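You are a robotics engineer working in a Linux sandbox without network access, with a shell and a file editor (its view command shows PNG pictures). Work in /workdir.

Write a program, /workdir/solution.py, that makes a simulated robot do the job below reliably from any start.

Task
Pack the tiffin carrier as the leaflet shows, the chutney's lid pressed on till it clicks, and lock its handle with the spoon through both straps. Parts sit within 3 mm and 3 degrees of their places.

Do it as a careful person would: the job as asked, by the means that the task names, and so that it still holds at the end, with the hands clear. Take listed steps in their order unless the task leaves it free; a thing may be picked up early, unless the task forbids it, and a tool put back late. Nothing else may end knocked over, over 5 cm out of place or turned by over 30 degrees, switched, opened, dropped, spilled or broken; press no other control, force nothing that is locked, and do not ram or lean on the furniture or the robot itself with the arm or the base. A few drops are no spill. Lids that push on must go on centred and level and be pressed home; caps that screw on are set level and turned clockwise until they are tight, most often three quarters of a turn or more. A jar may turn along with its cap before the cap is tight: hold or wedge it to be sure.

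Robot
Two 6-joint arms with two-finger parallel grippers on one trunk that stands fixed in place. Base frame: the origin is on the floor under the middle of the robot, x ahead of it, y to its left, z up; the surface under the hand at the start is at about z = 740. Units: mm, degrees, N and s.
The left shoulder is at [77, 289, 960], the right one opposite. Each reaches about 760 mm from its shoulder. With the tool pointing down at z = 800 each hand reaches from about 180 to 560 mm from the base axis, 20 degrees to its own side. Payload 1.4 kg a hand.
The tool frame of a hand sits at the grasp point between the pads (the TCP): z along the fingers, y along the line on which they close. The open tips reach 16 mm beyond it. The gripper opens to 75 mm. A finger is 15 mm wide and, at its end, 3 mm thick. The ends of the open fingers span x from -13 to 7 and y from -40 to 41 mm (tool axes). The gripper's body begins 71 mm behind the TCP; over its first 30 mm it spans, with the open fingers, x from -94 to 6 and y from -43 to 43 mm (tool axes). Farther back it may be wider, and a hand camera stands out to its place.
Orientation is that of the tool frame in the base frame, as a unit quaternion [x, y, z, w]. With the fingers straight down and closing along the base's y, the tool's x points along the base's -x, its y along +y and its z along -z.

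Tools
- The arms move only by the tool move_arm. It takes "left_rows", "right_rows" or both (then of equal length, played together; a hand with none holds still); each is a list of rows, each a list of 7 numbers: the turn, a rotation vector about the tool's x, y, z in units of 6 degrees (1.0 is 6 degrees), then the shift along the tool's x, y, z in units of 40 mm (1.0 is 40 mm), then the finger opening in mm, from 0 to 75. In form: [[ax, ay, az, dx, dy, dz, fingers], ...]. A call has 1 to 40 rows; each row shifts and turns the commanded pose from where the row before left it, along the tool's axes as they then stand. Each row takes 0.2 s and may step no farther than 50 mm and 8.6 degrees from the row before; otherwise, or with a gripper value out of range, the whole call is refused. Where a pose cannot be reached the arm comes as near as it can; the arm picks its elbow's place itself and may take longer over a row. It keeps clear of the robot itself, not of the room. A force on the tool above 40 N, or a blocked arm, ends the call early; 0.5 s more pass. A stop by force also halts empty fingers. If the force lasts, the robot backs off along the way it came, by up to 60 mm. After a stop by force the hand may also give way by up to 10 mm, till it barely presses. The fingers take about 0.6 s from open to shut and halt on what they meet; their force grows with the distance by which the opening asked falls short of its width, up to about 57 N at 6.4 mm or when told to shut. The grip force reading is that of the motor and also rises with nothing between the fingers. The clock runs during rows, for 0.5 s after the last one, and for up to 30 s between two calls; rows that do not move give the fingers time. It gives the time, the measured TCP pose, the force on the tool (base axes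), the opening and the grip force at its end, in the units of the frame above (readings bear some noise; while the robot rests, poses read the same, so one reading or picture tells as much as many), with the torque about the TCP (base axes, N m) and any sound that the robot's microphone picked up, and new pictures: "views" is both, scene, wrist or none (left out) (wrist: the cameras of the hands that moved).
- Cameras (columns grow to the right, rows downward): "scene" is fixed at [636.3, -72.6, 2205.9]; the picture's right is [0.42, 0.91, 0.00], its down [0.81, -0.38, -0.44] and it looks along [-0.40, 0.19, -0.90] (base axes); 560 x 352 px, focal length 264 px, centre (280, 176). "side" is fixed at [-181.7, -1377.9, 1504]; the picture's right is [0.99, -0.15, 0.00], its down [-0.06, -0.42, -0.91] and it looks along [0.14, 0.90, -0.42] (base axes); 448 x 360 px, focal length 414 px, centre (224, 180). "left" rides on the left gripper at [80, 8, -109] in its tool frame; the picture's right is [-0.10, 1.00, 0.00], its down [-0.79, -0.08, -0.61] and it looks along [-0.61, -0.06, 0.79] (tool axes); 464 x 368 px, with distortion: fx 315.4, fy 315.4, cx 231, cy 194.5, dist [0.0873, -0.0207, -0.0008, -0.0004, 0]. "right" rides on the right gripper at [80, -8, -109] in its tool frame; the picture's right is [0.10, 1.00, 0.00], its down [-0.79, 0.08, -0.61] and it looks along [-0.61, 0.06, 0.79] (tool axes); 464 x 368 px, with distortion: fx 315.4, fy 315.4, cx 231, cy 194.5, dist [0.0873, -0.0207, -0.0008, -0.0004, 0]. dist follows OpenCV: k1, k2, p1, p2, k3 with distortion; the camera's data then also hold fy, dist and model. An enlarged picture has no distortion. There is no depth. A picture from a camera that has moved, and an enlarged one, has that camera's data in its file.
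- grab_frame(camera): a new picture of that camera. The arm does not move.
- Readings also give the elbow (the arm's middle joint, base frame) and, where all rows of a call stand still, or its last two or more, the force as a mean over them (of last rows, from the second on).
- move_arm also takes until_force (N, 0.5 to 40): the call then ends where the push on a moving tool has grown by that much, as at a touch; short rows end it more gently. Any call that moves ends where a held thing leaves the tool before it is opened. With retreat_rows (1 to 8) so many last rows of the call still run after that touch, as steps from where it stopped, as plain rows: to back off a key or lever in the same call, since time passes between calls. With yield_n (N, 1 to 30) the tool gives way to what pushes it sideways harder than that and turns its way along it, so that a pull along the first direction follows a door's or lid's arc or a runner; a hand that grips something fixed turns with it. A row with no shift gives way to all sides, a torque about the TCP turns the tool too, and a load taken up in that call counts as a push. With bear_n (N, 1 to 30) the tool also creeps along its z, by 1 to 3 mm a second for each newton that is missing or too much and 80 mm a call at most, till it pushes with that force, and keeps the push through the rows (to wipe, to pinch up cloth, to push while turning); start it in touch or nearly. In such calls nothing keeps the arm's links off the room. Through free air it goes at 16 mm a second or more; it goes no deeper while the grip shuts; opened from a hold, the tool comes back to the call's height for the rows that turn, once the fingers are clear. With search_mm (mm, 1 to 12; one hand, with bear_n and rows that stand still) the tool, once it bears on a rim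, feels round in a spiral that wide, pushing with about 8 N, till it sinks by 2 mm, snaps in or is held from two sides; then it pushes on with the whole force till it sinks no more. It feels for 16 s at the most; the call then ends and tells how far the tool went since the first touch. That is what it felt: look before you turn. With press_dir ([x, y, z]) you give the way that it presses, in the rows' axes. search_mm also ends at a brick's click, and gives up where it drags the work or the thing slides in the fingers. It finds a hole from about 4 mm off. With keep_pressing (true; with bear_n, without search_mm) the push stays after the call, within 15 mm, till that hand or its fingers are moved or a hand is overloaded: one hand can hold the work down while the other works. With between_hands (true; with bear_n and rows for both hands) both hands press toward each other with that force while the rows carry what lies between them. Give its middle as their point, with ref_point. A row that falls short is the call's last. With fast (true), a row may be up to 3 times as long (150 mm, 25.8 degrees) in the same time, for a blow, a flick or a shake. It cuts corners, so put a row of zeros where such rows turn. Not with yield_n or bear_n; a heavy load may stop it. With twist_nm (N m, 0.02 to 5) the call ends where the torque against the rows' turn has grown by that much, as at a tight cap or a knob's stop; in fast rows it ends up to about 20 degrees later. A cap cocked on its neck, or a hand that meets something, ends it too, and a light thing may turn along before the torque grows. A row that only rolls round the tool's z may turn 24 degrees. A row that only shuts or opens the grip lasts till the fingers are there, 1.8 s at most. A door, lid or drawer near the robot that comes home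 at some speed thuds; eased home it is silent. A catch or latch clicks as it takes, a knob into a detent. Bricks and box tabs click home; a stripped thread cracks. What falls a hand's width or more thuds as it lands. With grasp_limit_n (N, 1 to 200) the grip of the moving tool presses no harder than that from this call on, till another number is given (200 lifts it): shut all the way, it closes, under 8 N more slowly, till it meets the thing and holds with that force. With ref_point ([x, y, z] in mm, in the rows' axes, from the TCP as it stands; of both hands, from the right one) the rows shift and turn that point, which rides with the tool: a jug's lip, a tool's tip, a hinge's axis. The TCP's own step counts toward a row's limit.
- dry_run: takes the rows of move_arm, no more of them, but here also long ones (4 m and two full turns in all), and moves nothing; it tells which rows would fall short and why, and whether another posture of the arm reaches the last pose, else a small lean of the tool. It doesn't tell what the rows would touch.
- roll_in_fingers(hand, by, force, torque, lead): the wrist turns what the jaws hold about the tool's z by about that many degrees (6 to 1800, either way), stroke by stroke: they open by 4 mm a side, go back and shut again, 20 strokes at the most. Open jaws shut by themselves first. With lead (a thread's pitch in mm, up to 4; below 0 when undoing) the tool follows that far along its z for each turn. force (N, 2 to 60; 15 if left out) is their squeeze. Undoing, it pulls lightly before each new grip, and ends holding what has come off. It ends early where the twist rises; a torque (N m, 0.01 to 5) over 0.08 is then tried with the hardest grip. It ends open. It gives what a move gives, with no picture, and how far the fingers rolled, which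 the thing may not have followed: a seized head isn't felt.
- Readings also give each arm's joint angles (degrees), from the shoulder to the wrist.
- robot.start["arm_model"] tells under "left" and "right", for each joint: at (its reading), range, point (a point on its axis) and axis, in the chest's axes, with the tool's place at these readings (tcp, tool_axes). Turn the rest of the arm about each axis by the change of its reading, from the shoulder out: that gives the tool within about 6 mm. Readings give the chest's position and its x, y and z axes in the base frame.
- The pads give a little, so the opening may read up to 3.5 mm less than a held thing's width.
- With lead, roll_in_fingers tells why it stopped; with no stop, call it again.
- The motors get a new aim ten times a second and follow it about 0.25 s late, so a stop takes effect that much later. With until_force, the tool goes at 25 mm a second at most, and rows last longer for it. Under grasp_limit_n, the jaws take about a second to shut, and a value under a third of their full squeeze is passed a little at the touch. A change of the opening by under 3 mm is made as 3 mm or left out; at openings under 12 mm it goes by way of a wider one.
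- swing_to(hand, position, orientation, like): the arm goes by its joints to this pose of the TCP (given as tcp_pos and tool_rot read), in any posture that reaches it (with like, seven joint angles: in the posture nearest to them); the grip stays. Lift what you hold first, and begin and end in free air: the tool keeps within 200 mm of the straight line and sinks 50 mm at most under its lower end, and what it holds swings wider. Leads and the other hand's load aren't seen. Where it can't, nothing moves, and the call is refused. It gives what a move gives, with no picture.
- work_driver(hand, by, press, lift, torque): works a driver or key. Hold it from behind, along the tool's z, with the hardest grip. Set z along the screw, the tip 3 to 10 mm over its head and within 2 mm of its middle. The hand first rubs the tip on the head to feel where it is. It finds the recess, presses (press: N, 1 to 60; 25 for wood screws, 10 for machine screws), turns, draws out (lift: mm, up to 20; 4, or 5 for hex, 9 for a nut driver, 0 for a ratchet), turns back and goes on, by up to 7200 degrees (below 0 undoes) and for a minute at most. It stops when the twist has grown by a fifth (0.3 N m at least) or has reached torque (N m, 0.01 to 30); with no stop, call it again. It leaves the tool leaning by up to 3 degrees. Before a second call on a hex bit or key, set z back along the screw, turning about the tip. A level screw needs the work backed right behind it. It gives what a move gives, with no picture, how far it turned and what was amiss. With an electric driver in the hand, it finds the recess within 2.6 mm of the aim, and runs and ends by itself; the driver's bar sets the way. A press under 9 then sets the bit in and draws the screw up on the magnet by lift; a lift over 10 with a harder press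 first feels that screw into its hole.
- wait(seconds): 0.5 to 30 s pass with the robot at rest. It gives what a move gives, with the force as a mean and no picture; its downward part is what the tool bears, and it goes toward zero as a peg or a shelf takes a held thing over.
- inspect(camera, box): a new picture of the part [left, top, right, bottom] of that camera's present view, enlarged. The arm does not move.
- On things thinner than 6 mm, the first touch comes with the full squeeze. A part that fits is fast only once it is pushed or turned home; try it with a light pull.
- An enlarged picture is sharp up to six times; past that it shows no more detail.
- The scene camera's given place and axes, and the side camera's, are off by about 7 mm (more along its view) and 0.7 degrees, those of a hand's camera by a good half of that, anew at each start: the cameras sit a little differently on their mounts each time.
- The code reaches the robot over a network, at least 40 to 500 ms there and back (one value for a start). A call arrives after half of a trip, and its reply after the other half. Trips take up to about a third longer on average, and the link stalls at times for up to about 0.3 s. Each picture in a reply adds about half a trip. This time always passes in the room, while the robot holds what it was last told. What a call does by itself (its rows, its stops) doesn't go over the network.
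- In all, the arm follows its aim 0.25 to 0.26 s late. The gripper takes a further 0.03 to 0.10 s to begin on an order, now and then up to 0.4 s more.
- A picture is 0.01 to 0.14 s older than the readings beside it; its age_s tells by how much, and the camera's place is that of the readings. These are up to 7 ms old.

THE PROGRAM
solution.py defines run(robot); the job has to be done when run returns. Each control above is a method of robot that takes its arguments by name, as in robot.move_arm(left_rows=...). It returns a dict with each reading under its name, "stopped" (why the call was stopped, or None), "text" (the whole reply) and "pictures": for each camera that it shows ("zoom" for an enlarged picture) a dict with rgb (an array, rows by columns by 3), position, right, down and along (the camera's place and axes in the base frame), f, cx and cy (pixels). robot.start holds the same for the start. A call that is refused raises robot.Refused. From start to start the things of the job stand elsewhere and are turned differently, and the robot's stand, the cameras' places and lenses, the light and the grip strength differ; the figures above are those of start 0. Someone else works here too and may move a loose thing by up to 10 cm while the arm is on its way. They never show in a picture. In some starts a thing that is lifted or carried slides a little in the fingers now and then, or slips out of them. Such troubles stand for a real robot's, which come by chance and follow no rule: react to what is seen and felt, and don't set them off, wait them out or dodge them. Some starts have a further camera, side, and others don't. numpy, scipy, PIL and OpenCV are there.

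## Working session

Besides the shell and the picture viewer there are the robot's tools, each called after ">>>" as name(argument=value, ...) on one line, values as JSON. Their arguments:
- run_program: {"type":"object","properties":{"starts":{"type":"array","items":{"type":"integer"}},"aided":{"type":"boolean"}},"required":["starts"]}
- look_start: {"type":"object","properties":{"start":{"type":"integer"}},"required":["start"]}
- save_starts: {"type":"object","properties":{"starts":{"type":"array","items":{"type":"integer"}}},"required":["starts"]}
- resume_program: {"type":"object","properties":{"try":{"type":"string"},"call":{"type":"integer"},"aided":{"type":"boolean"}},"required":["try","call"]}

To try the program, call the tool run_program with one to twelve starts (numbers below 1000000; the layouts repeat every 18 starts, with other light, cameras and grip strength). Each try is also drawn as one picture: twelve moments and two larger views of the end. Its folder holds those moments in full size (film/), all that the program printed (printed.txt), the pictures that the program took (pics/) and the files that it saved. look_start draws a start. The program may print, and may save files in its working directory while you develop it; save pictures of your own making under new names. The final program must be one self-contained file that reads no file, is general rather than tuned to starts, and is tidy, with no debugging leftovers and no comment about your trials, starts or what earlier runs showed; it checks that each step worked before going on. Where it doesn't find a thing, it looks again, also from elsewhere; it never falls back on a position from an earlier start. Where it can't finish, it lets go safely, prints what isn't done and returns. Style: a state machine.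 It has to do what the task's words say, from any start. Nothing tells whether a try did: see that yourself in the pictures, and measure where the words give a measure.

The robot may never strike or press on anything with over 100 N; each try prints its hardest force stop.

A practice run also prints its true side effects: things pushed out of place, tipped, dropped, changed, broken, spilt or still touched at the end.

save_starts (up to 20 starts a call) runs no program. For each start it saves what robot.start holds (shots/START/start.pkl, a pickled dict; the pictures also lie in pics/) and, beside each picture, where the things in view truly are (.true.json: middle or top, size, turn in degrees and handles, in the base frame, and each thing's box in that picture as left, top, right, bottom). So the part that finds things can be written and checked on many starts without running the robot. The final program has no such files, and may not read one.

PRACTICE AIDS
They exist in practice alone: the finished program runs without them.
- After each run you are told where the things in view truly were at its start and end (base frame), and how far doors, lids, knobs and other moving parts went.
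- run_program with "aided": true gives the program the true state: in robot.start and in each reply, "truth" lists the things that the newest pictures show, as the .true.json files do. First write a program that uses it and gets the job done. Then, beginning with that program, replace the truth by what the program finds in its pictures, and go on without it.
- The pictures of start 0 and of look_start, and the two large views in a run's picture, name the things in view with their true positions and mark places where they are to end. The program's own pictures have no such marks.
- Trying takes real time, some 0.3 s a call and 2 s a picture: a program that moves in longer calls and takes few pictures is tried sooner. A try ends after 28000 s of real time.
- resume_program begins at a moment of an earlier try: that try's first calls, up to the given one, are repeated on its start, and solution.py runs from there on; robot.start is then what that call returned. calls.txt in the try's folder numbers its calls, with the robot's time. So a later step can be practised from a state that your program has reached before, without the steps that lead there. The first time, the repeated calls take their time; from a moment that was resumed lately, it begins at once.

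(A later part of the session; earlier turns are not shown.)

View /workdir/dev/inner085.png

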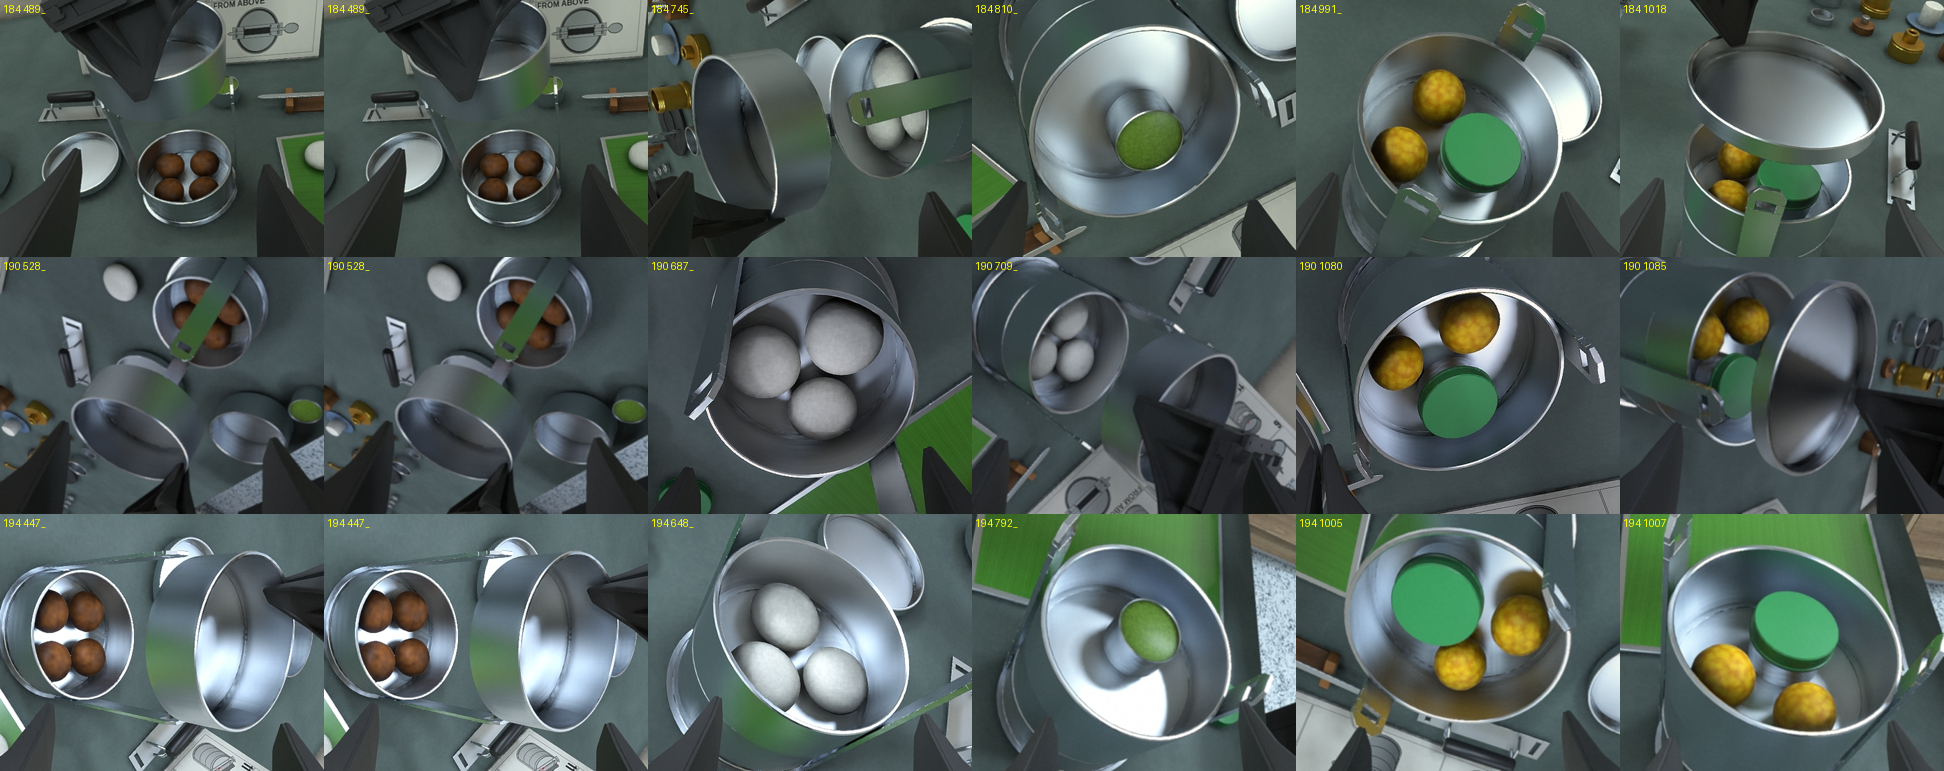

